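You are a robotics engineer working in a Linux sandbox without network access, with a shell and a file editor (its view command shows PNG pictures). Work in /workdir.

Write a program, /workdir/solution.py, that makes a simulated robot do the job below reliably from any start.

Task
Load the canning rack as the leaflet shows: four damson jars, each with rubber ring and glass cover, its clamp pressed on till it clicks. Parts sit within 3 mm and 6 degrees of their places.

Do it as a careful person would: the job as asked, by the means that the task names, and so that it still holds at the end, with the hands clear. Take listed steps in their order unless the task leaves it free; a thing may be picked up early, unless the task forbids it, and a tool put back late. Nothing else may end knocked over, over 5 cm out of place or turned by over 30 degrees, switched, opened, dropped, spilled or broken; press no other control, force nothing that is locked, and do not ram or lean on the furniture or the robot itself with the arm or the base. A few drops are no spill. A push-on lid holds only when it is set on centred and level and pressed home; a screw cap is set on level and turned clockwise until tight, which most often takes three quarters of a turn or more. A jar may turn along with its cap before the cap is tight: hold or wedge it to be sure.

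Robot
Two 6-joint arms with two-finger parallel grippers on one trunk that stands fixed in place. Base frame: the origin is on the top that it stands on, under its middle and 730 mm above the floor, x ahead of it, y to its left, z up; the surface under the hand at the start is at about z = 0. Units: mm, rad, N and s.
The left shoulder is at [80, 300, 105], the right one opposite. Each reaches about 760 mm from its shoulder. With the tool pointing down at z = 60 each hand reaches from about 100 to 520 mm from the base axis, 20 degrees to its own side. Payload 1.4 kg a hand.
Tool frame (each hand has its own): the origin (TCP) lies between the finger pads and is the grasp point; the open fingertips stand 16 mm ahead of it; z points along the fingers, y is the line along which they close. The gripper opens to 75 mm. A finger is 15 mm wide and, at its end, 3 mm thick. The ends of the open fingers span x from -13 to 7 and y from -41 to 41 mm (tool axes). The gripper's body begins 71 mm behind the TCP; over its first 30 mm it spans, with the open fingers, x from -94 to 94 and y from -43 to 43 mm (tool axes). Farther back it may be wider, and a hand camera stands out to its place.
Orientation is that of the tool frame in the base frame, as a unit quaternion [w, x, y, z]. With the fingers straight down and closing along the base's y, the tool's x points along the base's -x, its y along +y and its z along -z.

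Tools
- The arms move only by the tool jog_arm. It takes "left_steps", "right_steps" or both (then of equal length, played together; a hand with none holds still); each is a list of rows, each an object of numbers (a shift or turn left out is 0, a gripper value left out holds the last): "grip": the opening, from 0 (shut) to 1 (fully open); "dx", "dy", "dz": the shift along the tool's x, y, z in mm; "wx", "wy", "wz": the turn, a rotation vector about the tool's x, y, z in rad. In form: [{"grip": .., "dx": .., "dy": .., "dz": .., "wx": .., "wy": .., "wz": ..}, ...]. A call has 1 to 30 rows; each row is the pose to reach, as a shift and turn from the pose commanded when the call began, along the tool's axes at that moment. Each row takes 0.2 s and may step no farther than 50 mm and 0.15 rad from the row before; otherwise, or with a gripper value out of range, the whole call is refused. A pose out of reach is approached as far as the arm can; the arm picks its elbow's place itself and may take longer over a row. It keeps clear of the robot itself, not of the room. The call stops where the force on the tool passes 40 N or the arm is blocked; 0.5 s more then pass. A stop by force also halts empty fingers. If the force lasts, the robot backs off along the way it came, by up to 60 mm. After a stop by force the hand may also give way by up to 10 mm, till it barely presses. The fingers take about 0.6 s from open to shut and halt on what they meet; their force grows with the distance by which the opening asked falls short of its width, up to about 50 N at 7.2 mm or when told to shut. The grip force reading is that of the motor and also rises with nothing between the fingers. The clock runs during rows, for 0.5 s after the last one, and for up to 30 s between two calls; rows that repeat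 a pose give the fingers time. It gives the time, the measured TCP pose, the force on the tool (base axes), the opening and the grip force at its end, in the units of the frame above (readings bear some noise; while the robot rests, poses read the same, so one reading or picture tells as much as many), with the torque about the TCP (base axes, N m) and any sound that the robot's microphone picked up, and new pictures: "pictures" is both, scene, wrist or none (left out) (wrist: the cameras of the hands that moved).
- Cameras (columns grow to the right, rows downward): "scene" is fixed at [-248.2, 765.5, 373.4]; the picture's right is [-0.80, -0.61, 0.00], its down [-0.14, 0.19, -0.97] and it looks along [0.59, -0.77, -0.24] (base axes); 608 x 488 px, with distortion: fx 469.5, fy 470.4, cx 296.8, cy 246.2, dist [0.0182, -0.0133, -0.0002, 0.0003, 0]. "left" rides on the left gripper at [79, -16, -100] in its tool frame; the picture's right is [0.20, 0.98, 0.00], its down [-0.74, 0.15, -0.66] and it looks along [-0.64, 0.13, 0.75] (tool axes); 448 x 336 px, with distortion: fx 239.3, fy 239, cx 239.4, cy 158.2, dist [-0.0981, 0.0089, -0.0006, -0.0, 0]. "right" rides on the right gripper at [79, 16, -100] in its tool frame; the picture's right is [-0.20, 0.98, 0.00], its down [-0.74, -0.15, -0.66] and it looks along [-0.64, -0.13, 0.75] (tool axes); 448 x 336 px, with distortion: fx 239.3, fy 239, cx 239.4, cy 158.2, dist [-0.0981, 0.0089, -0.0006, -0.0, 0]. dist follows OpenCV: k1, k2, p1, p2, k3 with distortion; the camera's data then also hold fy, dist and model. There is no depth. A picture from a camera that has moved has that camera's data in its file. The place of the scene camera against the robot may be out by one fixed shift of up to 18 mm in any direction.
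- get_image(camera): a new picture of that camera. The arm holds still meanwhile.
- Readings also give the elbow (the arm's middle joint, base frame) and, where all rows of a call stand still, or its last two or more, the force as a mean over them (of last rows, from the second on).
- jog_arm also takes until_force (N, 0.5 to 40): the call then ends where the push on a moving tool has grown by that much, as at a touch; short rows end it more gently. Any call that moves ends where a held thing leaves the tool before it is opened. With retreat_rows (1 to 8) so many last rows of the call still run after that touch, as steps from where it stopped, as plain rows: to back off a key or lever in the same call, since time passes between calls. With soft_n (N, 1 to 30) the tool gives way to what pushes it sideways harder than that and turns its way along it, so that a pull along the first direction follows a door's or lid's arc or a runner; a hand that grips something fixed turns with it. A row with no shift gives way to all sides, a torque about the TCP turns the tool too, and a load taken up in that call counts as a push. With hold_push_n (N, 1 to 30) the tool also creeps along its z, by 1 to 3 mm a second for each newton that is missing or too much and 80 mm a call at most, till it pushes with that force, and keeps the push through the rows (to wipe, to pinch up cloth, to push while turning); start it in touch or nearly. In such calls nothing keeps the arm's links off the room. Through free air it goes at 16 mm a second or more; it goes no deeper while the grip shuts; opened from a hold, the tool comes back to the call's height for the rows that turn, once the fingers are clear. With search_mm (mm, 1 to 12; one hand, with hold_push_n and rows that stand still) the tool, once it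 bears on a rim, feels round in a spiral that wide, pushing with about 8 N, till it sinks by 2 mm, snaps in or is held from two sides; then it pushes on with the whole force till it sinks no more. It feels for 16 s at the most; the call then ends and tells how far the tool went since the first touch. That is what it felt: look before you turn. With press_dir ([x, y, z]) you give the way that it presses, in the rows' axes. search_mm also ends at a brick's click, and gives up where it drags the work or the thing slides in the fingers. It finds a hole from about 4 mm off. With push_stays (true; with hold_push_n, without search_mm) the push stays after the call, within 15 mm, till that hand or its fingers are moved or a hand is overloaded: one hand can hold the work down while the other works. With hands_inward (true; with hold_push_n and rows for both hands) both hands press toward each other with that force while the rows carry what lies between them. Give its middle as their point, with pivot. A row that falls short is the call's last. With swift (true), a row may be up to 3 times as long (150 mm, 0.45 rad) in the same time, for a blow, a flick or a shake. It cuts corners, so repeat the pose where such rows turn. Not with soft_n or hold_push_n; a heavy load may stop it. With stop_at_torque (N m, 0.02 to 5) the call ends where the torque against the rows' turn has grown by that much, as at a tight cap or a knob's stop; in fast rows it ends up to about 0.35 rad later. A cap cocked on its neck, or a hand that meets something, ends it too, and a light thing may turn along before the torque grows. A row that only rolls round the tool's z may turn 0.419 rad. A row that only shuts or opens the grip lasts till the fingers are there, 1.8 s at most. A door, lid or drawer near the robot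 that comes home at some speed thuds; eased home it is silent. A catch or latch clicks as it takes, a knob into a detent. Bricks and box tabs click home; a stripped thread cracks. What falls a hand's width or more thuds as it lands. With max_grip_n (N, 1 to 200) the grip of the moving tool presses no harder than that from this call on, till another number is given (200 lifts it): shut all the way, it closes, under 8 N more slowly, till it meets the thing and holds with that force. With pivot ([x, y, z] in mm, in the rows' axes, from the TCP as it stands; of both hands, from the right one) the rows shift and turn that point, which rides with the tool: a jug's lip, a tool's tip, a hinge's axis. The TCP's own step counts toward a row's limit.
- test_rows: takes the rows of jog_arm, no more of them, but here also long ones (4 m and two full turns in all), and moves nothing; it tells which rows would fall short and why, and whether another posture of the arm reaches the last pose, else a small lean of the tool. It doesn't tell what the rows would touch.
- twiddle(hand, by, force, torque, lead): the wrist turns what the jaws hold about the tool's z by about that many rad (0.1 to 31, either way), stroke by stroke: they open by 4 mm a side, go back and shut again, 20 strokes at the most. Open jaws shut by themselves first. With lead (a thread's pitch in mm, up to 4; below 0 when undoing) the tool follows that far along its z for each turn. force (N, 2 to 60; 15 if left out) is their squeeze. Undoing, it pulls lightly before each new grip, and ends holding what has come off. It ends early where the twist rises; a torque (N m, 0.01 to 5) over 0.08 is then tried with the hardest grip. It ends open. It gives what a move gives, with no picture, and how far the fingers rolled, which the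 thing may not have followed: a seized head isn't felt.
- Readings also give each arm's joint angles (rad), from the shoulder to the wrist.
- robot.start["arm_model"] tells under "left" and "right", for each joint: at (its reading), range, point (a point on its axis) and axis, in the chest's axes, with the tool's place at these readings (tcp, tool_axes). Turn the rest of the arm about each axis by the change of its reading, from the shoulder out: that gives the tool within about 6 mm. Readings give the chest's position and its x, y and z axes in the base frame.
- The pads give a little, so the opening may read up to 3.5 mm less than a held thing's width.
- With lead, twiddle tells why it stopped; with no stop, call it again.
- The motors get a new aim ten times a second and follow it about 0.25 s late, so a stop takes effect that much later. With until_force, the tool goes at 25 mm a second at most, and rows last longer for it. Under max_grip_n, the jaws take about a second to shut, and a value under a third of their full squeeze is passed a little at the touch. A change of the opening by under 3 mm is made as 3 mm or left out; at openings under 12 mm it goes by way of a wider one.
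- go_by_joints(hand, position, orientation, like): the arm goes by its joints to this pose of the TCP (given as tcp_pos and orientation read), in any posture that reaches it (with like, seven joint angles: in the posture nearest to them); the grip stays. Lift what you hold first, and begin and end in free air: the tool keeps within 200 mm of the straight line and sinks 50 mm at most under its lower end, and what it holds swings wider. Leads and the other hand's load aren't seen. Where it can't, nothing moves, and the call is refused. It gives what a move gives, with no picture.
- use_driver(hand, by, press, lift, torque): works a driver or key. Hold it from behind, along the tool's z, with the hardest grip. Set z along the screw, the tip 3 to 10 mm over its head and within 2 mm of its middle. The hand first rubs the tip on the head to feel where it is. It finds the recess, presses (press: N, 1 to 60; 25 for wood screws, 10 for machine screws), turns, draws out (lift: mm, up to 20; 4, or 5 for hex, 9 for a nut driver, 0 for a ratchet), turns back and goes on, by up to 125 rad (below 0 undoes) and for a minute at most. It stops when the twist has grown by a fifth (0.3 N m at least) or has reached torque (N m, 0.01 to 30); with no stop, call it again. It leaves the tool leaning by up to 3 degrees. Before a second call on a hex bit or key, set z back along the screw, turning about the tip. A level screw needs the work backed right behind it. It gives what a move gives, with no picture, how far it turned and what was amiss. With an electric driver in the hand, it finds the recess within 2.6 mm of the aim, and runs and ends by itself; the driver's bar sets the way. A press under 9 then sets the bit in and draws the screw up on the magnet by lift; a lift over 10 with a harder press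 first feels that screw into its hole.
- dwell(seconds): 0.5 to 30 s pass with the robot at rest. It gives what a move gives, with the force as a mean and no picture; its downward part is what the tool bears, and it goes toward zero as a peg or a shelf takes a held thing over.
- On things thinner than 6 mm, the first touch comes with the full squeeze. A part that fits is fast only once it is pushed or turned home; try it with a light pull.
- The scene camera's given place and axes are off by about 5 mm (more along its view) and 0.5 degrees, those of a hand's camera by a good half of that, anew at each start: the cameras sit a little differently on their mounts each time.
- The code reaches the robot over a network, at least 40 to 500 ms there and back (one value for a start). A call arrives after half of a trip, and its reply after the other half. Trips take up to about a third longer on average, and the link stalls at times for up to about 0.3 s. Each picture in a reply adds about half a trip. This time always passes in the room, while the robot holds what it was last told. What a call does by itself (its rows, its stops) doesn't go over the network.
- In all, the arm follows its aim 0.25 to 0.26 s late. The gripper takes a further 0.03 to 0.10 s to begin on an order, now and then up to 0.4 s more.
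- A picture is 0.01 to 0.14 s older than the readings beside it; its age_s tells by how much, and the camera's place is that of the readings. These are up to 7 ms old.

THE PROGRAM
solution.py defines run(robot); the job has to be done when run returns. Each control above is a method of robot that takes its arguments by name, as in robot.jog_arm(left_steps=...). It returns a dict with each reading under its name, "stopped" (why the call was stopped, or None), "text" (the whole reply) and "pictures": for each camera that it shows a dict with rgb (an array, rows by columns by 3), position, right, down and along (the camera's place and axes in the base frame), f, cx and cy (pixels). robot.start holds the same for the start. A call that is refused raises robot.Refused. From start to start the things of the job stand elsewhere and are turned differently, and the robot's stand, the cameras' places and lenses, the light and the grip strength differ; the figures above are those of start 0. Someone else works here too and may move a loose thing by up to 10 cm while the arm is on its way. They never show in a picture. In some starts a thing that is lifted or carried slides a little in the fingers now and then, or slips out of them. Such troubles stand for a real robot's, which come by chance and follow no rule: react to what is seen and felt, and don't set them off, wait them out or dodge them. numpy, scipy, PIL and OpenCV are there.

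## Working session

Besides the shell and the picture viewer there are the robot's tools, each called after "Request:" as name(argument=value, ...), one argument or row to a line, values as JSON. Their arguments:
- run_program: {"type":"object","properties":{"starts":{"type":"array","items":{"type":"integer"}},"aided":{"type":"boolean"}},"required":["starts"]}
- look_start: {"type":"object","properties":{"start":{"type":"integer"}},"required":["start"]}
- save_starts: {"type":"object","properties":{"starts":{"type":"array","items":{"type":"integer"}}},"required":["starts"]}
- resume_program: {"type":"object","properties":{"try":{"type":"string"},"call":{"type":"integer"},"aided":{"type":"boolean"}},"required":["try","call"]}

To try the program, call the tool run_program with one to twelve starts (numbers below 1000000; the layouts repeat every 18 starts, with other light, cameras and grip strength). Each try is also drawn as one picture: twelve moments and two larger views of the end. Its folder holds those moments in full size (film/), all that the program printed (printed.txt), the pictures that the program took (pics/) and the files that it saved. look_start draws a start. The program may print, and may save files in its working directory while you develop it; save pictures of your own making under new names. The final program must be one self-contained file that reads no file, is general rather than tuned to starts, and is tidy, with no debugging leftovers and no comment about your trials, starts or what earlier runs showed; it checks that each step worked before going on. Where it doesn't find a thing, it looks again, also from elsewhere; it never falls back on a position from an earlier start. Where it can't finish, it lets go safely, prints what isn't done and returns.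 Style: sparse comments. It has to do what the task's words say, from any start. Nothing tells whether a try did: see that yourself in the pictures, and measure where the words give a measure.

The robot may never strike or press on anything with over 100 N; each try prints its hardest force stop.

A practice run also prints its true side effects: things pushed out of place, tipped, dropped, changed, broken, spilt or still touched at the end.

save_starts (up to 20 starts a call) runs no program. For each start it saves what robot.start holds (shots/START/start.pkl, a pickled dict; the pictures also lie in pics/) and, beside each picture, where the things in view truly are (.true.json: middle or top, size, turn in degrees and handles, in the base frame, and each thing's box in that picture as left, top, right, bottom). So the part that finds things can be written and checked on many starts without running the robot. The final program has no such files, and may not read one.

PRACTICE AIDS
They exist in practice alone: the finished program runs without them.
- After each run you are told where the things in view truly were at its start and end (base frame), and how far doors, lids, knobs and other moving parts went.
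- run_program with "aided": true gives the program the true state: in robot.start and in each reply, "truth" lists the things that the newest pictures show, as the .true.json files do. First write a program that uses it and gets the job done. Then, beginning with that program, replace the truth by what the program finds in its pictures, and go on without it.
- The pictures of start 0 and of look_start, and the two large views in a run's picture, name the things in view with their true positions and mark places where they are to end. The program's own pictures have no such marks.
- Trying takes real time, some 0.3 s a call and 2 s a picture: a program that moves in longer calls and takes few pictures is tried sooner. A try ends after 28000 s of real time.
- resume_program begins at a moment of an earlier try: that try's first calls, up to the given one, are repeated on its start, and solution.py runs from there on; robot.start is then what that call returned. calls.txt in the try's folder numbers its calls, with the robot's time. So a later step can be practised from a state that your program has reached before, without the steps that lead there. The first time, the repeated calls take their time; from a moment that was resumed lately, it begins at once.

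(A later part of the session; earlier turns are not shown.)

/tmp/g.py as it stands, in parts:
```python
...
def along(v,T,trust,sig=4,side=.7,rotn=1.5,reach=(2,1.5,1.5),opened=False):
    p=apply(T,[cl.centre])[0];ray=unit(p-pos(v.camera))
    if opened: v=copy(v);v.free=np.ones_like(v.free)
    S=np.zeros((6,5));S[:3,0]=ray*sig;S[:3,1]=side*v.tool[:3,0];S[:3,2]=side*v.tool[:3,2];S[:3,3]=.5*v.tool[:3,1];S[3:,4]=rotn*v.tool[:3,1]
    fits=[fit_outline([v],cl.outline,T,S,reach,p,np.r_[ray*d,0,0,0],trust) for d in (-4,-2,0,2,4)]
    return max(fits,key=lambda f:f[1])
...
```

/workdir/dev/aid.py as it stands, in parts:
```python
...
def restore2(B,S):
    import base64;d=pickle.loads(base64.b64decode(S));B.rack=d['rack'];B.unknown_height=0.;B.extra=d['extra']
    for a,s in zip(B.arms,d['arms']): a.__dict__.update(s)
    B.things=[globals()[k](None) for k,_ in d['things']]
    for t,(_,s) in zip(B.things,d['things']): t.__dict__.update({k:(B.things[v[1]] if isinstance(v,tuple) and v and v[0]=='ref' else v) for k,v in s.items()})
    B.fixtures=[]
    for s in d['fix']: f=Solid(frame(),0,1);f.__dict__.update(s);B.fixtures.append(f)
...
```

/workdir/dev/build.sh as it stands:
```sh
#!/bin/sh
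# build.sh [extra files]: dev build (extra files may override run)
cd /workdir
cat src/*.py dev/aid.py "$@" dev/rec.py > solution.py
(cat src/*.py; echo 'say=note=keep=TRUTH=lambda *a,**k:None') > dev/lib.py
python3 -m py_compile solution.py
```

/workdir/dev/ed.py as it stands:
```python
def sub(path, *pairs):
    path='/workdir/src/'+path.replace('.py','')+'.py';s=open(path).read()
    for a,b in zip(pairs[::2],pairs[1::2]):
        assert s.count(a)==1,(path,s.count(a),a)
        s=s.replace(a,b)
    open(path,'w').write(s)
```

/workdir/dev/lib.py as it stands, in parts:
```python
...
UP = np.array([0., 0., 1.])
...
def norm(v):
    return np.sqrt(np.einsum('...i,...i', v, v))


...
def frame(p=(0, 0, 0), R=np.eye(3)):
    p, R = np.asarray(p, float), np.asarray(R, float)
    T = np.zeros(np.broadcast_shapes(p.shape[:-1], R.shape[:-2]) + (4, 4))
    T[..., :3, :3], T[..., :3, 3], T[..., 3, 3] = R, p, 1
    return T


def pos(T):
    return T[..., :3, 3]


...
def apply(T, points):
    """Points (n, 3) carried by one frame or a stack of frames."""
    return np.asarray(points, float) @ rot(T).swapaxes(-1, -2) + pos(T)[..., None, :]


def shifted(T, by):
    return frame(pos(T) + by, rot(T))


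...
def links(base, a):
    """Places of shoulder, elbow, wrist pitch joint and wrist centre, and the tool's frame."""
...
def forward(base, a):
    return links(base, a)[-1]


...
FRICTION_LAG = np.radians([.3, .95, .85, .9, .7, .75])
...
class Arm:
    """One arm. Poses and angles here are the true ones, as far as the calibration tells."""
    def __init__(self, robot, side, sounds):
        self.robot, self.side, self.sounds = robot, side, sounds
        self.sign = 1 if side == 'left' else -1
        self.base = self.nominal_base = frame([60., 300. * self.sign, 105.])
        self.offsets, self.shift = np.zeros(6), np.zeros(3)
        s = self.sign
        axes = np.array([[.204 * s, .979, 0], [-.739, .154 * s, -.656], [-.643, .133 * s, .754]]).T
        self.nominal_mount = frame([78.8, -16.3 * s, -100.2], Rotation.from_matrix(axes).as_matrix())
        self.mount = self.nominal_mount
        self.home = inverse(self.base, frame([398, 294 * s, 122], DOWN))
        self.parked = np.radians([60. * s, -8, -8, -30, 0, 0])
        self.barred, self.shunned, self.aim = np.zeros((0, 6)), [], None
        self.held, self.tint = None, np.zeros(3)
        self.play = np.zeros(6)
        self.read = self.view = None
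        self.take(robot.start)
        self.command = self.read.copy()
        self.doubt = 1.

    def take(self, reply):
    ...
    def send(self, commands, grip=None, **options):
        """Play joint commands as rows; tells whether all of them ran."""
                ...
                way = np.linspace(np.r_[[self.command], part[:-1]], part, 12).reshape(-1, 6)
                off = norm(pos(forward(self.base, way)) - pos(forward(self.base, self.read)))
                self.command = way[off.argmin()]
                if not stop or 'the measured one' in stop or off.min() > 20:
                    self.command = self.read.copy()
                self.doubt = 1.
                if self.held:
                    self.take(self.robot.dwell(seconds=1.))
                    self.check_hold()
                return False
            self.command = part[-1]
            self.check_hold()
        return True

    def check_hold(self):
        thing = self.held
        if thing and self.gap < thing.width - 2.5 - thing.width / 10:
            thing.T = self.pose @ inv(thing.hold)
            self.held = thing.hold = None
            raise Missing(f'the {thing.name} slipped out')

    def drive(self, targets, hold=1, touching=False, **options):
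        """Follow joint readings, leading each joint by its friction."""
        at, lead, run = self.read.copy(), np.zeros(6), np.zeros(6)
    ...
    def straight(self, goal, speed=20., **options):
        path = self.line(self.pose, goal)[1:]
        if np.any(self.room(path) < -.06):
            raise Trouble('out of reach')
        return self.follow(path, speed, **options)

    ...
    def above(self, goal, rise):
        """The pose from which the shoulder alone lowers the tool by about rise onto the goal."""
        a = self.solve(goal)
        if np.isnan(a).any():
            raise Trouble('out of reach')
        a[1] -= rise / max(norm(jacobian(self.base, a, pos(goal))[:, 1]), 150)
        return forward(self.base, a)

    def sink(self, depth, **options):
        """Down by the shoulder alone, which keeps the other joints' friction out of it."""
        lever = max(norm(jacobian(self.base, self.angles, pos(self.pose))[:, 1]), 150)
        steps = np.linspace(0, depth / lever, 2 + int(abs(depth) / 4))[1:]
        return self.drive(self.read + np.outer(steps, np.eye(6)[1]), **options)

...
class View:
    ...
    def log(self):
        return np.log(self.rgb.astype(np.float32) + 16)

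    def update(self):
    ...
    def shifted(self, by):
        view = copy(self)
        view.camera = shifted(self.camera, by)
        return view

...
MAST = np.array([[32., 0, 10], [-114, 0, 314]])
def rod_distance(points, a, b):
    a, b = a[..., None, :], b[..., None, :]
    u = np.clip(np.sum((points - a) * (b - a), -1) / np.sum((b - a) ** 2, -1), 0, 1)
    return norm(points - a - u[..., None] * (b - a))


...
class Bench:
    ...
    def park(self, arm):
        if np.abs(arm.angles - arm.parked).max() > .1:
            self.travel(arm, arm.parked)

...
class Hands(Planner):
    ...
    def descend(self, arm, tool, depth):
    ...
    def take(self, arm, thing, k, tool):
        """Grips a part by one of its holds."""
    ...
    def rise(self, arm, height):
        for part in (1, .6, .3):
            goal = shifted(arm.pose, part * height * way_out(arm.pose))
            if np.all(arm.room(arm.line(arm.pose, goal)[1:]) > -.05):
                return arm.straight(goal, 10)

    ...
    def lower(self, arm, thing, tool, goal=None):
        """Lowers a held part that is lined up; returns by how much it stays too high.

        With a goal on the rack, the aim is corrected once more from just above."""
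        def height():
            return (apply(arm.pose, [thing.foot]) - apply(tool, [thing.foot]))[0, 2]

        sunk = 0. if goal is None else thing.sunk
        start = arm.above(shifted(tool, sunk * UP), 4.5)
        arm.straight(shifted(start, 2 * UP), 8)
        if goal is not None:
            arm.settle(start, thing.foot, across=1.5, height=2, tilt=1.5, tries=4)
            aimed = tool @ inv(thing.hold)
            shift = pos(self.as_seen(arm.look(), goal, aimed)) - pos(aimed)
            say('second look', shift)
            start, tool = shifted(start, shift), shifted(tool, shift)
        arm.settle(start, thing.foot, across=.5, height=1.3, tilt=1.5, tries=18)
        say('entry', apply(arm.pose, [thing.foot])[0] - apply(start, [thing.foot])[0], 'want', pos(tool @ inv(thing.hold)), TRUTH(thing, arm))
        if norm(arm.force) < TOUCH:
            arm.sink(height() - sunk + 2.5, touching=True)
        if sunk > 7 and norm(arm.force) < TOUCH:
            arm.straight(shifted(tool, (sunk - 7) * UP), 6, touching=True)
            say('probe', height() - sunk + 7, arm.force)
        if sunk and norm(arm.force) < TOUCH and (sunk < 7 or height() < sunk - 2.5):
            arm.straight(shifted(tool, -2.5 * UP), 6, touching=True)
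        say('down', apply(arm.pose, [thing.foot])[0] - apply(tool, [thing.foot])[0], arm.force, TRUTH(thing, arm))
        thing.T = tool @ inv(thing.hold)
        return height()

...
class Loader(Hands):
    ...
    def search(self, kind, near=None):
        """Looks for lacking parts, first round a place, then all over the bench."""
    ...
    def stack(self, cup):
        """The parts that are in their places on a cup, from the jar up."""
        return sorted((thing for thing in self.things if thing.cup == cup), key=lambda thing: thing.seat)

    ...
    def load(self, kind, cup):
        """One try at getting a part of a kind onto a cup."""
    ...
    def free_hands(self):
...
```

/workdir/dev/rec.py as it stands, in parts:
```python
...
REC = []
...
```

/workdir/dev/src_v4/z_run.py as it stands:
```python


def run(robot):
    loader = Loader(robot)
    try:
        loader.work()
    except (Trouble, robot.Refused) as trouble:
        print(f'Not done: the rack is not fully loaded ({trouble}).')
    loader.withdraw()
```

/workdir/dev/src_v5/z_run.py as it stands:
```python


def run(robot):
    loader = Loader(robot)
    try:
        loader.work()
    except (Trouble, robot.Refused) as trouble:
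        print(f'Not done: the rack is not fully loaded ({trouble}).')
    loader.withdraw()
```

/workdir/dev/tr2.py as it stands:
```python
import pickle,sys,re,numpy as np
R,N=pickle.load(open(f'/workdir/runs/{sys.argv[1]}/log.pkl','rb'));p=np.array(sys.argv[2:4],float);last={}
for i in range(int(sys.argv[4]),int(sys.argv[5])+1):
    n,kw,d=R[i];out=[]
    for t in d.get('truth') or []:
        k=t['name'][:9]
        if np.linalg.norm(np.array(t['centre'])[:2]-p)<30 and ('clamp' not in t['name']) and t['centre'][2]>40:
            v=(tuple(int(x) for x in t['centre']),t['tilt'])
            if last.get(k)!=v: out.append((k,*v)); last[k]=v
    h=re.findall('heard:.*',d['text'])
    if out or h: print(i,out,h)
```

```bash
cd /workdir && python3 - <<'E'
import re,pickle,numpy as np
for f,lo,hi in (('044_start132',1300,1400),):
  for l in open(f'/workdir/runs/{f}/out.txt'):
    m=re.match(r'\[(\d+)\]',l)
    if m: n=int(m.group(1))
    if lo<=n<=hi: print(l.rstrip()[:170])
R,N=pickle.load(open('runs/044_start135/log.pkl','rb'))
for i in (408,410):
    t=R[i][2]['text']; print(i,[l for l in t.split('\n') if not re.match(r'(left_|right_|chest|time_s)',l)])
    print(np.round([[r[k] for k in ('dx','dy','dz','wx','wy','wz')] for r in R[i][1]['right_steps']],3))
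E
python3 dev/tr2.py 044_start132 325 -152 1200 1396 | cut -c1-170 | tail -32
```

```text
[1300] press 27.0 [ 1.8  0.1 27.5] 5.39 set() TRUE [322.0, -152.0, 88.0] t0 y90.0
[1304] follows 264 282.08 52.27
[1304] pull False 12.15 TRUE [320.0, -153.0, 100.0] t0 y90.0
[1308] set [0.75 0.68 1.56] [-1.9  0.3  2.9] TRUE [326.0, -152.0, 90.0] t0 y90.0
[1309] press 12.0 [ 0.3  0.7 12.8] 0.95 set() TRUE [326.0, -152.0, 89.0] t0 y90.0
[1311] press 20.0 [ 1.6  0.2 20.9] 3.14 {'snap'} TRUE [326.0, -151.0, 88.0] t0 y90.0
[1314] KEPT
[1321] clamped [-1.52 -0.63  0.33] 0.71 [-2.1  -0.76 -0.01] 0.77 TRUE [427.0, -49.0, 90.0] t0 y-105.0
[1321] square up left [0.87 0.5  0.  ] 0.02 True
[1349] clamped [-0.34 -0.19  0.01] 0.66 [-1.15 -0.67 -0.  ] 0.49 TRUE [429.0, -48.0, 90.0] t0 y-105.0
[1355] clamped [ 0.06 -0.12 -0.56] 0.59 [0.04 0.4  0.02] 0.61 TRUE [429.0, -152.0, 90.0] t0 y-136.0
[1363] clamped [0.53 0.45 0.72] 0.7 [ 1.25 -0.34 -0.03] 0.72 TRUE [326.0, -48.0, 90.0] t0 y-167.0
[1372] clamped [ 0.24  0.6  -0.11] 0.63 [1.94 1.39 0.02] 0.53 TRUE [327.0, -151.0, 90.0] t0 y-146.0
[1372] square up left [0.87 0.5  0.  ] 0.0 True
[1395] clamped [ 0.43  0.45 -0.45] 0.6 [0.52 0.04 0.01] 0.62 TRUE [325.0, -152.0, 90.0] t0 y-146.0
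cpu 146
408 ["right hand out of reach, approached as far as the arm can: row 5 (row 5: the arm would meet the robot's body; short by 7.0 mm and 0.017 rad)", "right joints allow a turn about the tool's z of: [0.0, 0.0]"]
[[ 7.2000e+00 -2.0900e-01  4.5420e+00 -5.0000e-03  2.7000e-02 -1.6000e-02]
 [ 3.1280e+00 -6.1000e-02  1.0155e+01 -5.0000e-03  2.7000e-02 -1.9000e-02]
 [-5.2330e+00  6.8000e-01  1.6965e+01 -9.0000e-03  1.0000e-03 -2.2000e-02]
 [-7.2700e+00  7.4500e-01  1.9770e+01 -9.0000e-03  1.0000e-03 -2.3000e-02]
 [-1.3351e+01 -6.6000e-01  1.7520e+01  0.0000e+00 -2.0000e-03 -3.7000e-02]
 [-1.3351e+01 -6.6000e-01  1.7520e+01  0.0000e+00 -2.0000e-03 -3.7000e-02]]
410 ["right hand out of reach, approached as far as the arm can: row 1 (row 1: the arm would meet the robot's body; short by 16.0 mm and 0.035 rad)", "right joints allow a turn about the tool's z of: [0.0, 0.0]"]
[[ 8.1860e+00 -2.4230e+00 -1.3541e+01  1.7000e-02  1.2000e-02  1.9000e-02]
 [ 1.2891e+01 -2.4020e+00 -1.9802e+01  1.8000e-02  1.2000e-02  1.9000e-02]
 [ 1.7596e+01 -2.3730e+00 -2.6062e+01  1.8000e-02  1.2000e-02  1.9000e-02]
 [ 1.9947e+01 -2.3650e+00 -2.9191e+01  1.8000e-02  1.2000e-02  1.9000e-02]
 [ 2.6106e+01 -2.1400e+00 -2.6961e+01  8.0000e-03  1.4000e-02  0.0000e+00]
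 [ 2.6106e+01 -2.1400e+00 -2.6961e+01  8.0000e-03  1.4000e-02  0.0000e+00]]
1200 [('damson ja', (325, -153, 53), 0), ('glass jar', (326, -153, 90), 0), ('rubber se', (325, -154, 83), 0)] []
1254 [('damson ja', (324, -152, 53), 0), ('glass jar', (320, -153, 92), 4), ('rubber se', (323, -152, 84), 1)] []
1256 [('glass jar', (320, -152, 92), 4), ('rubber se', (324, -152, 83), 0)] []
1263 [('damson ja', (325, -152, 53), 0), ('glass jar', (321, -153, 92), 4), ('rubber se', (324, -152, 85), 4)] []
1264 [('glass jar', (321, -152, 92), 4), ('rubber se', (324, -152, 84), 1)] []
1265 [('rubber se', (324, -152, 84), 2)] []
1266 [('rubber se', (324, -152, 84), 1)] []
1267 [('rubber se', (324, -152, 84), 3)] []
1268 [('rubber se', (324, -152, 83), 0)] []
1277 [('rubber se', (324, -152, 84), 1)] []
1278 [('rubber se', (324, -152, 83), 0)] []
1279 [('damson ja', (324, -152, 53), 0), ('glass jar', (323, -152, 90), 0)] []
1285 [('damson ja', (325, -153, 53), 0), ('glass jar', (324, -154, 90), 0), ('rubber se', (325, -154, 83), 0)] []
1287 [('glass jar', (324, -153, 90), 0), ('rubber se', (326, -153, 83), 0)] []
1288 [('damson ja', (325, -152, 53), 0), ('glass jar', (325, -152, 90), 0), ('rubber se', (326, -152, 83), 0)] []
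1289 [('glass jar', (325, -151, 90), 0)] []
1291 [('glass jar', (325, -152, 90), 0)] []
1295 [('glass jar', (325, -151, 90), 0)] []
1296 [('glass jar', (325, -152, 90), 0)] []
1297 [('glass jar', (325, -151, 90), 0)] []
1300 [('glass jar', (324, -151, 90), 0)] []
1302 [('glass jar', (325, -151, 90), 0)] []
1303 [('glass jar', (324, -152, 90), 0)] []
1305 [('glass jar', (325, -152, 90), 0)] []
1306 [('damson ja', (326, -151, 53), 0), ('glass jar', (327, -151, 90), 0), ('rubber se', (326, -151, 83), 0)] []
1311 [] ['heard: snap']
1386 [('damson ja', (325, -152, 53), 0), ('glass jar', (325, -152, 90), 0), ('rubber se', (325, -152, 83), 0)] []
```

```bash
cd /workdir && cat > dev/drag.py <<'E'
import re,glob,pickle,sys,numpy as np
rows=[]
for f in sorted(sum([glob.glob(f'runs/{p}*/out.txt') for p in sys.argv[1:]],[])):
    R,N=pickle.load(open(f.replace('out.txt','log.pkl'),'rb'))
    on=False
    for l in open(f):
        m=re.search(r'--- clamp .* (left|right) hold (\d+) lean',l)
        if m: side,hold=m.groups()
        if 'cover seen' in l: on=True
        elif on and '] entry' in l: want=np.array(re.search(r'want \[(.*?)\]',l).group(1).split(),float); e=int(l[1:l.index(']')])
        elif on and '] down' in l:
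            on=False; n=int(l[1:l.index(']')])
            def get(i,name):
                c=[t['centre'] for t in R[i][2].get('truth') or [] if name in t['name'] and np.linalg.norm(np.array(t['centre'])[:2]-want[:2])<15]
                return np.array(c[0]) if c else np.full(3,np.nan)
            rows.append((f.split('/')[1][-3:],n,side[0],hold,want[:2].round(),get(n,'cover')-get(e,'cover'),get(n,'damson')-get(e,'damson'),get(n-1,'clamp')-get(e,'cover'),get(n,'clamp')-get(n-1,'clamp')))
A=np.array([np.r_[r[4],r[5],r[6],r[7],r[8]] for r in rows])
for name,m in (('near',A[:,0]<350),('far',A[:,0]>=350)):
    print(name,m.sum(),'cover',np.nanmean(A[m,2:4],0).round(2),'jar',np.nanmean(A[m,5:7],0).round(2),'clamp-cover before',np.nanmean(A[m,8:11],0).round(2),np.nanstd(A[m,8:11],0).round(2),'clamp move',np.nanmean(A[m,11:14],0).round(2))
for r in rows:
    if np.linalg.norm(r[5])>2.5: print(*r)
E
python3 dev/drag.py 043 044 | cut -c1-200; python3 - <<'E'
import pickle,numpy as np
for f,i in (('044_start132',1254),('043_start115',986),('043_start123',1125)):
    R,N=pickle.load(open(f'/workdir/runs/{f}/log.pkl','rb'))
    print(f,R[i-1][2]['right_tcp_pos'],R[i][2]['right_tcp_pos'],np.round(np.degrees(np.subtract(R[i][2]['right_joint angles'],R[i-1][2]['right_joint angles'])),2))
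    print(np.round([[r[k] for k in ('dx','dy','dz')]+[57.3*r[k] for k in ('wx','wy','wz')] for r in R[i][1]['right_steps']],1).tolist())
E
```

```text
near 54 cover [-0.96 -0.28] jar [-0.37  0.04] clamp-cover before [ 0.13  0.33 14.63] [1.99 1.56 3.01] clamp move [ -0.63  -0.31 -14.  ]
far 52 cover [-1.04 -0.1 ] jar [-0.43 -0.06] clamp-cover before [-0.25  0.27 15.22] [1.34 0.77 3.34] clamp move [ -0.38  -0.13 -14.1 ]
108 904 r 2 [ 431. -151.] [-6.  0.  2.] [-2. -1.  0.] [ 0.  1. 17.] [ -1.  -1. -17.]
113 1038 r 2 [430. -53.] [-6.  1.  2.] [-1.  0.  0.] [-2.  0. 15.] [  0.   1. -15.]
115 923 r 2 [ 429. -151.] [-3.  1.  0.] [-2.  1.  0.] [-2.  2. 15.] [  1.  -1. -15.]
115 986 r 2 [325. -47.] [-7. -1.  2.] [-2.  0.  0.] [ 0.  0. 15.] [  0.  -1. -14.]
118 943 r 2 [ 431. -147.] [-5.  0.  2.] [-1.  0.  0.] [-2.  1. 16.] [  0.  -1. -15.]
121 765 r 4 [431.   2.] [-3. -1.  0.] [-1. -1.  0.] [-1.  1. 16.] [  0.  -2. -16.]
121 908 r 2 [328.   2.] [-5. -1.  1.] [-2.  0.  0.] [-1.  0. 17.] [  0.  -1. -17.]
121 1075 r 2 [ 326. -103.] [-2. -6.  0.] [0. 2. 0.] [ 5.  0. 12.] [-1. -2. -1.]
122 1273 r 48 [326. 101.] [1. 3. 0.] [0. 1. 0.] [ 2.  3. 13.] [ -2.   1. -13.]
123 922 r 4 [431. -54.] [-3.  0.  0.] [-2.  0.  0.] [ 0.  1. 18.] [ -1.  -1. -18.]
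123 1125 r 4 [328. -54.] [-8.  0.  2.] [-1. -1.  0.] [-2.  1. 15.] [  1.  -1. -14.]
124 840 r 2 [ 429. -147.] [-5. -1.  1.] [-1. -1.  0.] [-2.  0. 15.] [  0.  -1. -15.]
124 1003 r 2 [ 327. -148.] [-3. -1.  0.] [-1. -1.  0.] [ 0.  0. 14.] [ -2.  -1. -15.]
125 1208 r 2 [ 326. -152.] [-4. -1.  1.] [-2.  0.  0.] [ 0. -1. 13.] [ -1.   0. -13.]
130 818 r 4 [431. -53.] [-4.  0.  0.] [-2. -1.  0.] [-2.  0. 13.] [  0.   0. -14.]
132 1154 r 2 [324. -48.] [4. 1. 0.] [2. 2. 0.] [ 3.  2. 14.] [  0.   0. -14.]
132 1254 r 2 [ 326. -152.] [-6.  0.  2.] [-1.  1.  0.] [-1.  1. 15.] [  0.   0. -15.]
134 986 r 2 [277.  -1.] [-6.  1.  2.] [-2. -1.  0.] [-2.  0. 15.] [  0.   0. -15.]
140 945 l 2 [432. 102.] [-4.  0.  1.] [-1.  0.  0.] [ 0.  0. 17.] [ -2.   0. -17.]
044_start132 [324.9, -157.1, 110.6] [323.6, -156.7, 96.0] [ 0.   -0.17  0.    3.5  -3.67 -0.46 -0.8 ]
[[1.5, -1.4, 5.6, -0.4, 1.7, -0.4], [3.3, -1.7, 14.9, 0.0, 2.5, -0.6], [4.2, -1.6, 19.5, -0.0, 2.5, -0.7], [5.1, -1.8, 24.2, -0.1, 2.4, -0.9], [5.5, -1.9, 26.2, -0.1, 2.4, -0.9], [8.1, 2.0, 27.0, -0.4, 2.4, -1.9], [8.1, 2.0, 27.0, -0.4, 2.4, -1.9]]
043_start115 [321.8, -43.5, 116.3] [322.1, -43.9, 102.2] [ 0.    0.11  0.    3.09 -3.09  0.52  0.8 ]
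[[0.7, 2.2, -3.6, 0.0, -1.6, 0.6], [1.5, 1.9, 0.7, 0.1, -1.6, 0.7], [3.7, 1.2, 10.9, 0.8, -0.9, 0.7], [4.6, 0.8, 15.4, 0.9, -1.0, 0.7], [2.1, -2.3, 17.9, 1.0, -1.0, 1.4], [1.0, -3.1, 19.0, 1.1, -1.2, 1.8], [1.0, -3.1, 19.0, 1.1, -1.2, 1.8]]
043_start123 [318.2, -41.5, 117.7] [319.9, -43.7, 102.3] [-0.4   0.11  0.    3.5  -3.72  0.11 -0.11]
[[-2.8, -5.1, 8.9, 2.0, -0.6, 2.2], [2.0, -6.0, 18.0, 2.7, 0.0, 1.9], [4.2, -7.7, 21.9, 2.7, 0.1, 0.3], [6.4, -8.2, 25.8, 2.7, 0.1, 0.2], [7.1, -8.8, 27.7, 2.7, 0.0, 0.2], [10.0, -6.5, 28.3, 1.7, 1.2, 0.3], [10.0, -6.5, 28.3, 1.7, 1.2, 0.3]]
```

```bash
cd /workdir && cat > /tmp/bd.py <<'E'
import sys,pickle,glob,re,numpy as np
sys.path.insert(0,'/workdir/dev')
from lib import *
def terms(side,q):
    s=1 if side=='left' else -1
    a=np.array([-s*q[0],q[1],q[3]-np.pi/2,q[4]-np.pi/2,s*(q[5]-np.pi/2),s*q[6]])
    base=frame([60.,300.*s,105.])
    shoulder,elbow,pitch,centre,_,T=links(base,a)
    hand=apply(T,[[-35,0,-63],[92,-18*s,-106],[-41,0,-147]]);post=pos(base)
    wrist=np.concatenate([hand,np.stack([centre,pitch],-2)],-2)
    return np.concatenate([rod_distance(wrist,*MAST)-[111,53,85,98,118],rod_distance(hand,shoulder,elbow)-[118,60,92],rod_distance(hand,post*[1,1,0],post-[0,0,7])-[144,86,118]]),a,T
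for f in sorted(glob.glob('/workdir/runs/04[34]*/log.pkl')+glob.glob('/workdir/runs/03[3-6]*/log.pkl')):
    R,N=pickle.load(open(f,'rb'))
    for i,(n,kw,d) in enumerate(R):
        if 'would meet' in d['text']:
            side='left' if 'left_steps' in kw else 'right'
            t,a,T=terms(side,d[side+'_joint angles'])
            print(f.split('/')[3],i,side[0],re.findall(r'row (\d+): the arm would meet (.*?);',d['text'])[0],pos(T).round(),'k',t.argmin(),np.sort(t)[:2].round(1),np.argsort(t)[1])
E
python3 /tmp/bd.py | cut -c1-150 | head -50
```

```text
033_start45 308 l ('3', "the robot's body") [137. 137.  83.] k 8 [13.  20.5] 5
033_start45 402 r ('4', "the robot's body") [135. 128.  64.] k 4 [25.2 29. ] 3
033_start48 210 l ('2', "the robot's body") [119. 465.  46.] k 8 [28.8 37.7] 5
033_start50 293 l ('3', "the robot's body") [111. 473.  49.] k 8 [31.4 40. ] 5
034_start56 273 l ('3', "the robot's body") [148. 142.  81.] k 8 [14.5 22. ] 5
034_start63 360 l ('4', "the robot's body") [136. 135.  81.] k 8 [15.4 22.9] 5
034_start63 446 r ('3', "the robot's body") [132. 129.  48.] k 4 [23.8 28.6] 3
034_start66 222 l ('2', "the robot's body") [120. 466.  45.] k 8 [29.1 38.1] 5
034_start68 358 l ('4', "the robot's body") [111. 472.  46.] k 8 [32.2 41.2] 5
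034_start68 1467 l ('5', "the robot's body") [113.  59. 174.] k 0 [18.8 35.1] 3
043_start120 201 l ('2', "the robot's body") [119. 466.  47.] k 8 [29.3 38.1] 5
043_start121 2622 r ('15', "the robot's body") [  11. -419.  355.] k 6 [110.7 123.7] 9
043_start122 305 l ('3', "the robot's body") [113. 472.  46.] k 8 [32.2 41.1] 5
043_start123 949 r ('21', "the robot's body") [ 207. -139.   67.] k 8 [32.9 40.8] 5
043_start123 952 r ('2', "the robot's body") [ 209. -133.   60.] k 8 [37.9 46.3] 5
044_start135 320 l ('3', "the robot's body") [137. 138.  82.] k 8 [13.7 21.3] 5
044_start135 408 r ('5', "the robot's body") [132. 129.  39.] k 4 [16.8 23.3] 3
044_start135 410 r ('1', "the robot's body") [132. 129.  39.] k 4 [16.8 23.3] 3
044_start135 411 r ('1', "the robot's body") [133. 128.  38.] k 4 [17.  23.3] 3
044_start135 412 r ('1', "the robot's body") [133. 126.  35.] k 4 [16.7 22.7] 3
044_start135 413 r ('1', "the robot's body") [133. 126.  33.] k 4 [16.5 22.3] 3
044_start135 414 r ('2', "the robot's body") [130. 126.  39.] k 4 [10.1 18.1] 3
044_start135 415 r ('1', "the robot's body") [131. 126.  40.] k 4 [10.1 18.1] 3
044_start135 416 r ('1', "the robot's body") [131. 126.  40.] k 4 [10.1 18.1] 3
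044_start138 204 l ('3', "the robot's body") [119. 465.  44.] k 8 [28.8 37.8] 5
044_start140 213 l ('2', "the robot's body") [111. 473.  48.] k 8 [31.6 40.3] 5
```

```bash
cd /workdir && cat dev/aid.py | head -70; cat dev/x108.py | head -30; cat src/z_run.py; ls runs/044_start135 | head -40 | tr '\n' ' '; grep KEPT runs/044_start135/out.txt | head -8 | tr '\n' ' '
```

```text
class Tr:
    def __init__(s,t):
        s.t=t;s.name=t['name'];s.c=np.array(t['centre'],float)
    def solid(s):
        if 'jar' in s.name and 'cover' not in s.name: return Solid(frame(s.c),-40,36,30 if s.t['tilt']<5 else 45)
        return Solid(frame(s.c),-30,15 if 'clamp' in s.name else 5,36 if 'clamp' in s.name else 29)
def alltruth():
    out={}
    for name,kw,d in REC:
        for t in d.get('truth') or []:
            if t['name'] in('damson jar','rubber sealing ring','glass jar cover','spring clamp'): out[t['name'],tuple(np.round(np.array(t['centre'])/8))]=t
    return [Tr(t) for t in out.values()]
def near(robot,name,p):
    L=[t for t in robot.truth if t['name']==name];t=min(L,key=lambda t:norm(np.array(t['centre'])-p));return t
def tt(t): return f"{t['centre']} tilt {t['tilt']} yaw {t['yaw']} z {t['foot_top_z']} size {t['size']}"
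def keep(B):
    say('STATE',repr([[np.round(a.offsets,5).tolist(),np.round(a.mount,5).tolist(),np.round(a.command,5).tolist(),np.round(a.base,6).tolist()] for a in B.arms]+[np.round(B.rack,5).tolist()]))

def heading(A,p): return np.degrees(np.arctan2(p[1]-300*A.sign,p[0]-60))
def restore(B,S):
    for a,s in zip(B.arms,S):
        a.offsets,a.mount,a.command,a.base=map(np.array,s);a.doubt=.3
    B.rack=np.array(S[2]);B.surveyed=True
def snap(robot,A,name,tag=''):
    v=A.look();t=near(robot,name,pos(A.pose));say(tag,'tcp',pos(A.pose),'gap',A.gap,'F',A.force,tt(t),A.sounds);A.sounds='';return t
def goto(B,A,G,skip=(),held=None):
    a=A.solve(G)
    if A.room(a)<0: raise Trouble(f'no ik {np.degrees(a)}')
    B.travel(A,a,Space(A,B.solids(skip),B.other(A),held=held));A.settle(G)
def rackerr(B,A):
    T=sight_rack(A.look(),B.rack);return B.rack if T is None else T
def closeups(B,A,p,n=4,dist=(125,150),slant=65):
    ch=B.vantages(A,p,dist,slant,(30,20),6000,10)
    cams=pos(forward(A.base,ch)@A.mount);pk=[int(np.argmax(cams[:,2]))]
    while len(pk)<n: pk.append(int(np.argmax(norm(cams[:,None]-cams[pk]).min(1))))
    for k in pk: B.look_from(A,[ch[k]])
NAMES={'jar':'damson jar','ring':'rubber sealing ring','cover':'glass jar cover','clamp':'spring clamp'}
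def TRUTH(thing,arm,look=0,own=0):
    if not arm.robot.truth: return ''
    if look: arm.look()
    L=[t for t in arm.robot.truth if t['name']==NAMES[thing.name]]
    if not L: return 'TRUE none'
    t=min(L,key=lambda t:norm(np.array(t['centre'])-(thing.middle if own else pos(arm.pose))));return f"TRUE {t['centre']} t{t['tilt']} y{t['yaw']}"
def at(B,K,c,R=np.eye(3)):
    t=K(None);t.T=frame(np.array(c,float)-R@t.centre,R);B.things.append(t);return t
def furnish(B,rx,ry):
    for x,y in product((-85,15),(-190,-285)): at(B,Ring,[rx+x,ry+y,27.25]);B.fixtures.append(Solid(frame([rx+x,ry+y,0]),12,31,21.3))
    for x,y in (-85,395),(15,395),(115,295),(115,195): at(B,Cover,[rx+x,ry+y,28.5]);B.fixtures.append(Solid(frame([rx+x,ry+y,0]),12,26,19))
def of(B,K): return [t for t in B.things if type(t) is K]
def lying(yaw,s=1): return about(2,np.radians(yaw))@about(0,-s*np.pi/2)

def keep(B):
    d=dict(arms=[{k:getattr(a,k) for k in ('offsets','shift','mount','command','base','tint','play','doubt','barred')} for a in B.arms],rack=B.rack,
           things=[(type(t).__name__,{k:(('ref',B.things.index(v)) if isinstance(v,Thing) else v) for k,v in t.__dict__.items() if k!='holds'}) for t in B.things],fix=[f.__dict__ for f in B.fixtures],extra=getattr(B,'extra',None))
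    note('state',data=pickle.dumps(d));say('KEPT')
def restore2(B,S):
    import base64;d=pickle.loads(base64.b64decode(S));B.rack=d['rack'];B.unknown_height=0.;B.extra=d['extra']
    for a,s in zip(B.arms,d['arms']): a.__dict__.update(s)
    B.things=[globals()[k](None) for k,_ in d['things']]
    for t,(_,s) in zip(B.things,d['things']): t.__dict__.update({k:(B.things[v[1]] if isinstance(v,tuple) and v and v[0]=='ref' else v) for k,v in s.items()})
    B.fixtures=[]
    for s in d['fix']: f=Solid(frame(),0,1);f.__dict__.update(s);B.fixtures.append(f)
def cupaim(B,cup):
    def f(view,goal):
        T=track_rack(view,B.rack);say('rack',None if T is None else pos(T)-pos(B.rack))
        return goal if T is None else shifted(goal,apply(T,[cup])[0]-apply(B.rack,[cup])[0])
    return f

def run(robot):
    B = Loader(robot); arm = B.arms[1]
    C = np.array([429.6, -152.6])
    def show(tag):
        r = robot.get_image(camera='right')
        T = {t['name'][-5:]: t for t in r.get('truth') or [] if norm(np.array(t['centre'][:2]) - C) < 20}
        print(tag, B.sounds, np.round(pos(arm.pose), 1), arm.gap, arm.force, *[f"{k}{T[k]['centre']}t{T[k]['tilt']}".replace('.0', '').replace(' ', '') for k in ('n jar', 'clamp') if k in T])
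        return T
    T = show('start')
    clamp = Clamp(frame(np.r_[pos(arm.pose)[:2] + [2, 0], pos(arm.pose)[2] + 0], about(2, np.pi / 2)))
    clamp.hold = inv(clamp.T) @ arm.pose; clamp.width = 63; arm.held = clamp
    clamp.T = shifted(clamp.T, [WRONG, 0, 0])
    press, pull = arm.press, B.pull_test
    def p2(point, n): press(point, n); show('press %.0f' % n[-1])
    def q2(*a): show('rest'); r = pull(*a); show('pull %s' % r); return r
    arm.press, B.pull_test = p2, q2
    B.fasten(arm, clamp); show('done')
    B.release(arm); show('released')


def run(robot):
    loader = Loader(robot)
    try:
        loader.work()
    except (Trouble, ValueError, robot.Refused) as trouble:
        print(f'The work was broken off: {trouble}.')
    with suppress(Trouble, robot.Refused):
        loader.withdraw()
    loader.report()
calls.txt film film.png log.pkl out.txt pics printed.txt solution.py [187] KEPT [225] KEPT [264] KEPT [308] KEPT [328] KEPT [387] KEPT [411] KEPT [411] KEPT 
```

```bash
cd /workdir && python3 - <<'E'
import sys; sys.path.insert(0,'dev')
from ed import sub
sub('i_hands', '''        With a goal on the rack, the aim is corrected once more from just above."""
''','''        With a goal on the rack, the aim is corrected once more from just above.
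        A clamp then goes by the shoulder alone, as any sway would drag the cover along."""
''',
'''        sunk = 0. if goal is None else thing.sunk
        start = arm.above(shifted(tool, sunk * UP), 4.5)
''','''        def down_to(level):
            if swung:
                arm.sink(height() - max(level, 4.5), touching=True)
            else:
                arm.straight(shifted(tool, level * UP), 6, touching=True)

        sunk = 0. if goal is None else thing.sunk
        swung = goal is not None and isinstance(thing, Clamp)
        start = arm.above(tool, sunk + 6) if swung else arm.above(shifted(tool, sunk * UP), 4.5)
''',
'''            arm.straight(shifted(tool, (sunk - 7) * UP), 6, touching=True)
''','''            down_to(sunk - 7)
''',
'''            arm.straight(shifted(tool, -2.5 * UP), 6, touching=True)
''','''            down_to(-2.5)
''')
sub('b_arm','''        self.barred, self.shunned, self.aim = np.zeros((0, 6)), [], None
''','''        self.barred, self.shunned, self.trail, self.aim = np.zeros((0, 6)), [], [], None
''',
'''                    self.check_hold()
                return False
            self.command = part[-1]
            self.check_hold()
        return True
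''','''                    self.check_hold()
                if 'row 1: the arm would meet' in reply['text']:
                    self.back_out()
                return False
            self.command, self.trail = part[-1], list(part[::-1]) + self.trail[:60]
            self.check_hold()
        return True

    def back_out(self):
        """Goes back a little along the commands that the controller has taken."""
        trail, self.trail = self.trail, []
        for k, command in enumerate(trail):
            if norm(pos(forward(self.base, command)) - pos(forward(self.base, self.read))) > 35:
                return self.send(trail[:k + 1])
''')
E
python3 - <<'E'
import pickle,base64
R,N=pickle.load(open('/workdir/runs/044_start135/log.pkl','rb'))
S=[n for n in N if 'data' in (n[-1] if isinstance(n,tuple) else n)]
print([ (n[0],n[1]) if isinstance(n,tuple) else {k:v for k,v in n.items() if k!='data'} for n in S][:8])
E
cat dev/rec.py | head -50
```

```text
[(187, 'state'), (225, 'state'), (264, 'state'), (308, 'state'), (328, 'state'), (387, 'state'), (411, 'state'), (411, 'state')]


# ---- dev recorder
import pickle, sys, time, traceback
np.set_printoptions(precision=2, suppress=True, linewidth=200)
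REC = []
class Rec:
    def __init__(s, robot):
        s.r = robot; s.start = robot.start; s.Refused = robot.Refused; s.truth = robot.start.get('truth'); s.n = 0
        REC.append(('start', {}, s.slim(robot.start)))
    def slim(s, d):
        d = dict(d)
        d['pictures'] = {c: dict(p, rgb=cv2.imencode('.png', np.asarray(p['rgb']))[1]) for c, p in (d.get('pictures') or {}).items()}
        return d
    def __getattr__(s, name):
        def call(**kw):
            d = getattr(s.r, name)(**kw); s.n += 1
            REC.append((name, kw, s.slim(d)))
            if d.get('truth'): s.truth = d['truth']
            return d
        return call
NOTES = []
def note(tag, **kw):
    NOTES.append((len(REC) - 1, tag, kw))
OUT = []
def say(*a):
    OUT.append(f'[{len(REC)-1}] ' + ' '.join(str(np.round(x, 2)) if isinstance(x, (float, np.floating)) else str(x) for x in a))
_init = View.__init__
def _vinit(self, picture, arm):
    _init(self, picture, arm); self.n = len(REC) - 1
    note('view', side=arm.side, unc=self.uncorrected, offsets=arm.offsets.copy(), shift=arm.shift.copy(), mount=arm.mount.copy(), base=arm.base.copy(), gap=arm.gap)
View.__init__ = _vinit
_run = run
def run(robot):
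    t0 = time.process_time()
    try: _run(Rec(robot))
    except Exception:
        OUT.append(traceback.format_exc()); print(traceback.format_exc()[-900:])
    OUT.append(f'cpu {time.process_time()-t0:.0f}')
    pickle.dump((REC, NOTES), open('log.pkl', 'wb')); open('out.txt', 'w').write('\n'.join(OUT) + '\n')
def _tinit(self, *a):
    Exception.__init__(self, *a)
    if a and a[0] != 'no clear way' and not isinstance(self, Moved): say('TROUBLE', type(self).__name__, a[0])
Trouble.__init__ = _tinit
```

```bash
cd /workdir && python3 - <<'E'
import sys; sys.path.insert(0,'dev')
from ed import sub
sub('b_arm','''                return self.send(trail[:k + 1])
''','''                self.send(trail[:k + 1])
                self.trail = trail[k:]
                return
''')
import pickle,base64
R,N=pickle.load(open('/workdir/runs/044_start135/log.pkl','rb'))
S=[n for n in N if n[1]=='state' and n[0]==387][0][2]['data']
d={k:(v.tolist() if hasattr(v,'tolist') else v) for k,v in R[408][2].items() if k.startswith('right_') or k=='text'}
open('dev/x135.py','w').write(f'''
def run(robot):
    B = Loader(robot); restore2(B, {base64.b64encode(S)!r}); arm = B.arms[1]
    for a in B.arms: a.command = a.read.copy()
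    keep_ = dict(arm.__dict__)
    arm.take({d!r}); tool = shifted(arm.pose, [-.7, .94, -2.95])
    arm.__dict__.update(keep_)
    send = arm.send
    def s2(c, *a, **k):
        r = send(c, *a, **k); print('send', len(c), r, pos(arm.pose).round(), re.findall('out of reach.*', REC[-1][2]['text'])); return r
    arm.send = s2
    arm.aim = tool
    for extra in (0, -3):
        try:
            B.descend(arm, shifted(tool, [extra, 0, 0]), 41.8); print('got down'); B.rise(arm, 50)
        except Trouble as t:
            print(t); B.free_hands(); break
    B.park(arm); print('parked')
''')
E
dev/build.sh dev/x135.py; sed -n '400,404p' runs/044_start135/calls.txt | cut -c1-100
```

```text
400 893.7 s jog_arm
401 893.9 s get_image
402 896.0 s jog_arm
403 897.2 s jog_arm
404 898.3 s jog_arm
```

Request:
resume_program(
  try="044_start135",
  call=401,
)

```text
start 135: the program ran to its end; ended at 917 s after 10 calls; force stops 0; side effects: none; picture: runs/045_start135/film.png
truly, at the start (base frame, mm): damson jar middle [151.0, 275.0, 28.0], turned -91.0 degrees; rubber sealing ring middle [292.0, -390.0, 27.0], turned -90.0 degrees; glass jar cover middle [292.0, 195.0, 29.0], turned -90.0 degrees; damson jar middle [145.0, 128.0, 28.0], turned -88.0 degrees; rubber sealing ring middle [292.0, -485.0, 27.0], turned -90.0 degrees; glass jar cover middle [392.0, 195.0, 29.0], turned -90.0 degrees; damson jar middle [375.0, -13.0, 47.0], turned -165.0 degrees; rubber sealing ring middle [392.0, -390.0, 27.0], turned -90.0 degrees; glass jar cover middle [492.0, 95.0, 29.0], turned -90.0 degrees; damson jar middle [392.0, 95.0, 47.0], turned -69.0 degrees; rubber sealing ring middle [392.0, -485.0, 27.0], turned -90.0 degrees; glass jar cover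 middle [492.0, -5.0, 29.0], turned -90.0 degrees; spring clamp middle [176.0, -604.0, 7.0], turned -88.0 degrees; spring clamp middle [332.0, -595.0, 29.0], turned -90.0 degrees; spring clamp middle [460.0, -569.0, 19.0], turned 100.0 degrees; spring clamp middle [535.0, -566.0, 19.0], turned 166.0 degrees
truly, at the end (base frame, mm): damson jar middle [326.0, -148.0, 53.0], turned 125.0 degrees; glass jar cover middle [292.0, 195.0, 29.0], turned -90.0 degrees; damson jar middle [145.0, 128.0, 28.0], turned -88.0 degrees; glass jar cover middle [392.0, 195.0, 29.0], turned -90.0 degrees; damson jar middle [429.0, -147.0, 53.0], turned -177.0 degrees; rubber sealing ring middle [392.0, -390.0, 27.0], turned -90.0 degrees; glass jar cover middle [492.0, 95.0, 29.0], turned -90.0 degrees; damson jar middle [429.0, -252.0, 53.0], turned -120.0 degrees; rubber sealing ring middle [392.0, -485.0, 27.0], turned -90.0 degrees; glass jar cover middle [492.0, -5.0, 29.0], turned -90.0 degrees; spring clamp middle [176.0, -604.0, 7.0], turned -88.0 degrees; spring clamp middle [460.0, -569.0, 19.0], turned 100.0 degrees; spring clamp middle [535.0, -566.0, 19.0], turned 166.0 degrees
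send 6 True [134. 130.  80.] []
send 2 True [136. 128.  78.] []
send 6 True [138. 126.  55.] []
send 2 True [137. 126.  54.] []
send 2 True [136. 128.  55.] []
send 6 False [137. 128.  43.] ["out of reach, approached as far as the arm can: row 3 (row 3: the arm would meet the robot's body; short by 9.0 mm and 0.0 rad)"]
the hand met something
send 6 True [138. 126.  56.] []
send 42 True [ 226. -602.  285.] []
parked
```

```bash
cd /workdir && python3 - <<'E'
import pickle,base64
R,N=pickle.load(open('/workdir/runs/044_start135/log.pkl','rb'))
S=[n for n in N if n[1]=='state' and n[0]==387][0][2]['data']
def slim(i): return {k:(v.tolist() if hasattr(v,'tolist') else v) for k,v in R[i][2].items() if k.startswith('right_') or k=='text'}
rows=[[r[k] for k in ('dx','dy','dz','wx','wy','wz')] for i in (402,407) for r in R[i][1]['right_steps']]
open('dev/x135.py','w').write(f'''
def run(robot):
    B = Loader(robot); restore2(B, {base64.b64encode(S)!r}); arm = B.arms[1]
    for a in B.arms: a.command = a.read.copy()
    keep_ = dict(arm.__dict__); reads = []
    for d in {[slim(i) for i in (401,402,406,407)]!r}:
        arm.take(d); reads.append(arm.read.copy())
    arm.__dict__.update(keep_)
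    trail = []
    for a, b in (reads[:2], reads[2:]):
        trail += list(np.linspace(a, b, 5)[1:] + np.sign(b - a) * FRICTION_LAG * (np.abs(b - a) > .003))
    arm.trail = trail[::-1]
    send = arm.send
    def s2(c, *a, **k):
        r = send(c, *a, **k); print('send', len(c), r, pos(arm.pose).round(), re.findall('out of reach.*', REC[-1][2]['text'])); return r
    arm.send = s2
    arm.aim = arm.pose
    B.free_hands()
    B.park(arm); print('parked')
''')
E
dev/build.sh dev/x135.py
```

```text
(no output)
```

Request:
resume_program(
  try="044_start135",
  call=408,
)

```text
start 135: the program ran to its end; ended at 904 s after 0 calls; force stops 0; side effects: none; picture: runs/046_start135/film.png
truly, at the start (base frame, mm): damson jar middle [151.0, 275.0, 28.0], turned -91.0 degrees; rubber sealing ring middle [292.0, -390.0, 27.0], turned -90.0 degrees; glass jar cover middle [292.0, 195.0, 29.0], turned -90.0 degrees; damson jar middle [145.0, 128.0, 28.0], turned -88.0 degrees; rubber sealing ring middle [292.0, -485.0, 27.0], turned -90.0 degrees; glass jar cover middle [392.0, 195.0, 29.0], turned -90.0 degrees; damson jar middle [375.0, -13.0, 47.0], turned -165.0 degrees; rubber sealing ring middle [392.0, -390.0, 27.0], turned -90.0 degrees; glass jar cover middle [492.0, 95.0, 29.0], turned -90.0 degrees; damson jar middle [392.0, 95.0, 47.0], turned -69.0 degrees; rubber sealing ring middle [392.0, -485.0, 27.0], turned -90.0 degrees; glass jar cover middle [492.0, -5.0, 29.0], turned -90.0 degrees; spring clamp middle [176.0, -604.0, 7.0], turned -88.0 degrees; spring clamp middle [332.0, -595.0, 29.0], turned -90.0 degrees; spring clamp middle [460.0, -569.0, 19.0], turned 100.0 degrees; spring clamp middle [535.0, -566.0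, 19.0], turned 166.0 degrees
truly, at the end (base frame, mm): damson jar middle [326.0, -148.0, 53.0], turned 125.0 degrees; rubber sealing ring middle [292.0, -390.0, 27.0], turned -90.0 degrees; glass jar cover middle [292.0, 195.0, 29.0], turned -90.0 degrees; damson jar middle [145.0, 128.0, 28.0], turned -88.0 degrees; rubber sealing ring middle [292.0, -485.0, 27.0], turned -90.0 degrees; glass jar cover middle [392.0, 195.0, 29.0], turned -90.0 degrees; damson jar middle [429.0, -147.0, 53.0], turned -177.0 degrees; rubber sealing ring middle [392.0, -390.0, 27.0], turned -90.0 degrees; glass jar cover middle [492.0, 95.0, 29.0], turned -90.0 degrees; damson jar middle [429.0, -252.0, 53.0], turned -120.0 degrees; rubber sealing ring middle [392.0, -485.0, 27.0], turned -90.0 degrees; glass jar cover middle [492.0, -5.0, 29.0], turned -90.0 degrees; spring clamp middle [176.0, -604.0, 7.0], turned -88.0 degrees; spring clamp middle [332.0, -595.0, 29.0], turned -90.0 degrees; spring clamp middle [460.0, -569.0, 19.0], turned 100.0 degrees; spring clamp middle [535.0, -566.0, 19.0], turned 166.0 degrees
Traceback (most recent call last):
  File "solution.py", line 2491, in run
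    try: _run(Rec(robot))
         ~~~~^^^^^^^^^^^^
  File "solution.py", line 2443, in run
    arm.take(d); reads.append(arm.read.copy())
    ~~~~~~~~^^^
  File "solution.py", line 233, in take
    q, s = reply[key + 'joint angles'], self.sign
           ~~~~~^^^^^^^^^^^^^^^^^^^^^^
KeyError: 'right_joint angles'
```

```bash
cd /workdir && python3 - <<'E'
import pickle,re
R,N=pickle.load(open('/workdir/runs/044_start135/log.pkl','rb'))
def slim(i): return {k:(v.tolist() if hasattr(v,'tolist') else v) for k,v in R[i][2].items() if k.startswith('right_') or k=='text'}
s=open('dev/x135.py').read().split('\n')
s=[f'    for d in {[slim(i) for i in (400,402,406,407)]!r}:' if l.startswith('    for d in ') else l for l in s]
open('dev/x135.py','w').write('\n'.join(s))
E
dev/build.sh dev/x135.py
```

```text
(no output)
```

Request:
resume_program(
  try="044_start135",
  call=408,
)

```text
start 135: the program ran to its end; ended at 920 s after 6 calls; force stops 0; side effects: none; picture: runs/047_start135/film.png
truly, at the start (base frame, mm): damson jar middle [151.0, 275.0, 28.0], turned -91.0 degrees; rubber sealing ring middle [292.0, -390.0, 27.0], turned -90.0 degrees; glass jar cover middle [292.0, 195.0, 29.0], turned -90.0 degrees; damson jar middle [145.0, 128.0, 28.0], turned -88.0 degrees; rubber sealing ring middle [292.0, -485.0, 27.0], turned -90.0 degrees; glass jar cover middle [392.0, 195.0, 29.0], turned -90.0 degrees; damson jar middle [375.0, -13.0, 47.0], turned -165.0 degrees; rubber sealing ring middle [392.0, -390.0, 27.0], turned -90.0 degrees; glass jar cover middle [492.0, 95.0, 29.0], turned -90.0 degrees; damson jar middle [392.0, 95.0, 47.0], turned -69.0 degrees; rubber sealing ring middle [392.0, -485.0, 27.0], turned -90.0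 degrees; glass jar cover middle [492.0, -5.0, 29.0], turned -90.0 degrees; spring clamp middle [176.0, -604.0, 7.0], turned -88.0 degrees; spring clamp middle [332.0, -595.0, 29.0], turned -90.0 degrees; spring clamp middle [460.0, -569.0, 19.0], turned 100.0 degrees; spring clamp middle [535.0, -566.0, 19.0], turned 166.0 degrees
truly, at the end (base frame, mm): damson jar middle [326.0, -148.0, 53.0], turned 125.0 degrees; glass jar cover middle [292.0, 195.0, 29.0], turned -90.0 degrees; damson jar middle [145.0, 128.0, 28.0], turned -88.0 degrees; glass jar cover middle [392.0, 195.0, 29.0], turned -90.0 degrees; damson jar middle [429.0, -147.0, 53.0], turned -177.0 degrees; rubber sealing ring middle [392.0, -390.0, 27.0], turned -90.0 degrees; glass jar cover middle [492.0, 95.0, 29.0], turned -90.0 degrees; damson jar middle [429.0, -252.0, 53.0], turned -120.0 degrees; rubber sealing ring middle [392.0, -485.0, 27.0], turned -90.0 degrees; glass jar cover middle [492.0, -5.0, 29.0], turned -90.0 degrees; spring clamp middle [176.0, -604.0, 7.0], turned -88.0 degrees; spring clamp middle [460.0, -569.0, 19.0], turned 100.0 degrees; spring clamp middle [535.0, -566.0, 19.0], turned 166.0 degrees
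send 6 True [140. 128.  56.] []
send 6 False [140. 128.  56.] []
send 37 False [145. 126.  56.] ["out of reach, approached as far as the arm can: row 1 (row 1: the arm would meet the robot's body; short by 14.0 mm and 0.052 rad)"]
send 38 True [ 229. -601.  287.] []
parked
```

```bash
cd /workdir && dev/build.sh
echo ok
```

```text
ok
```

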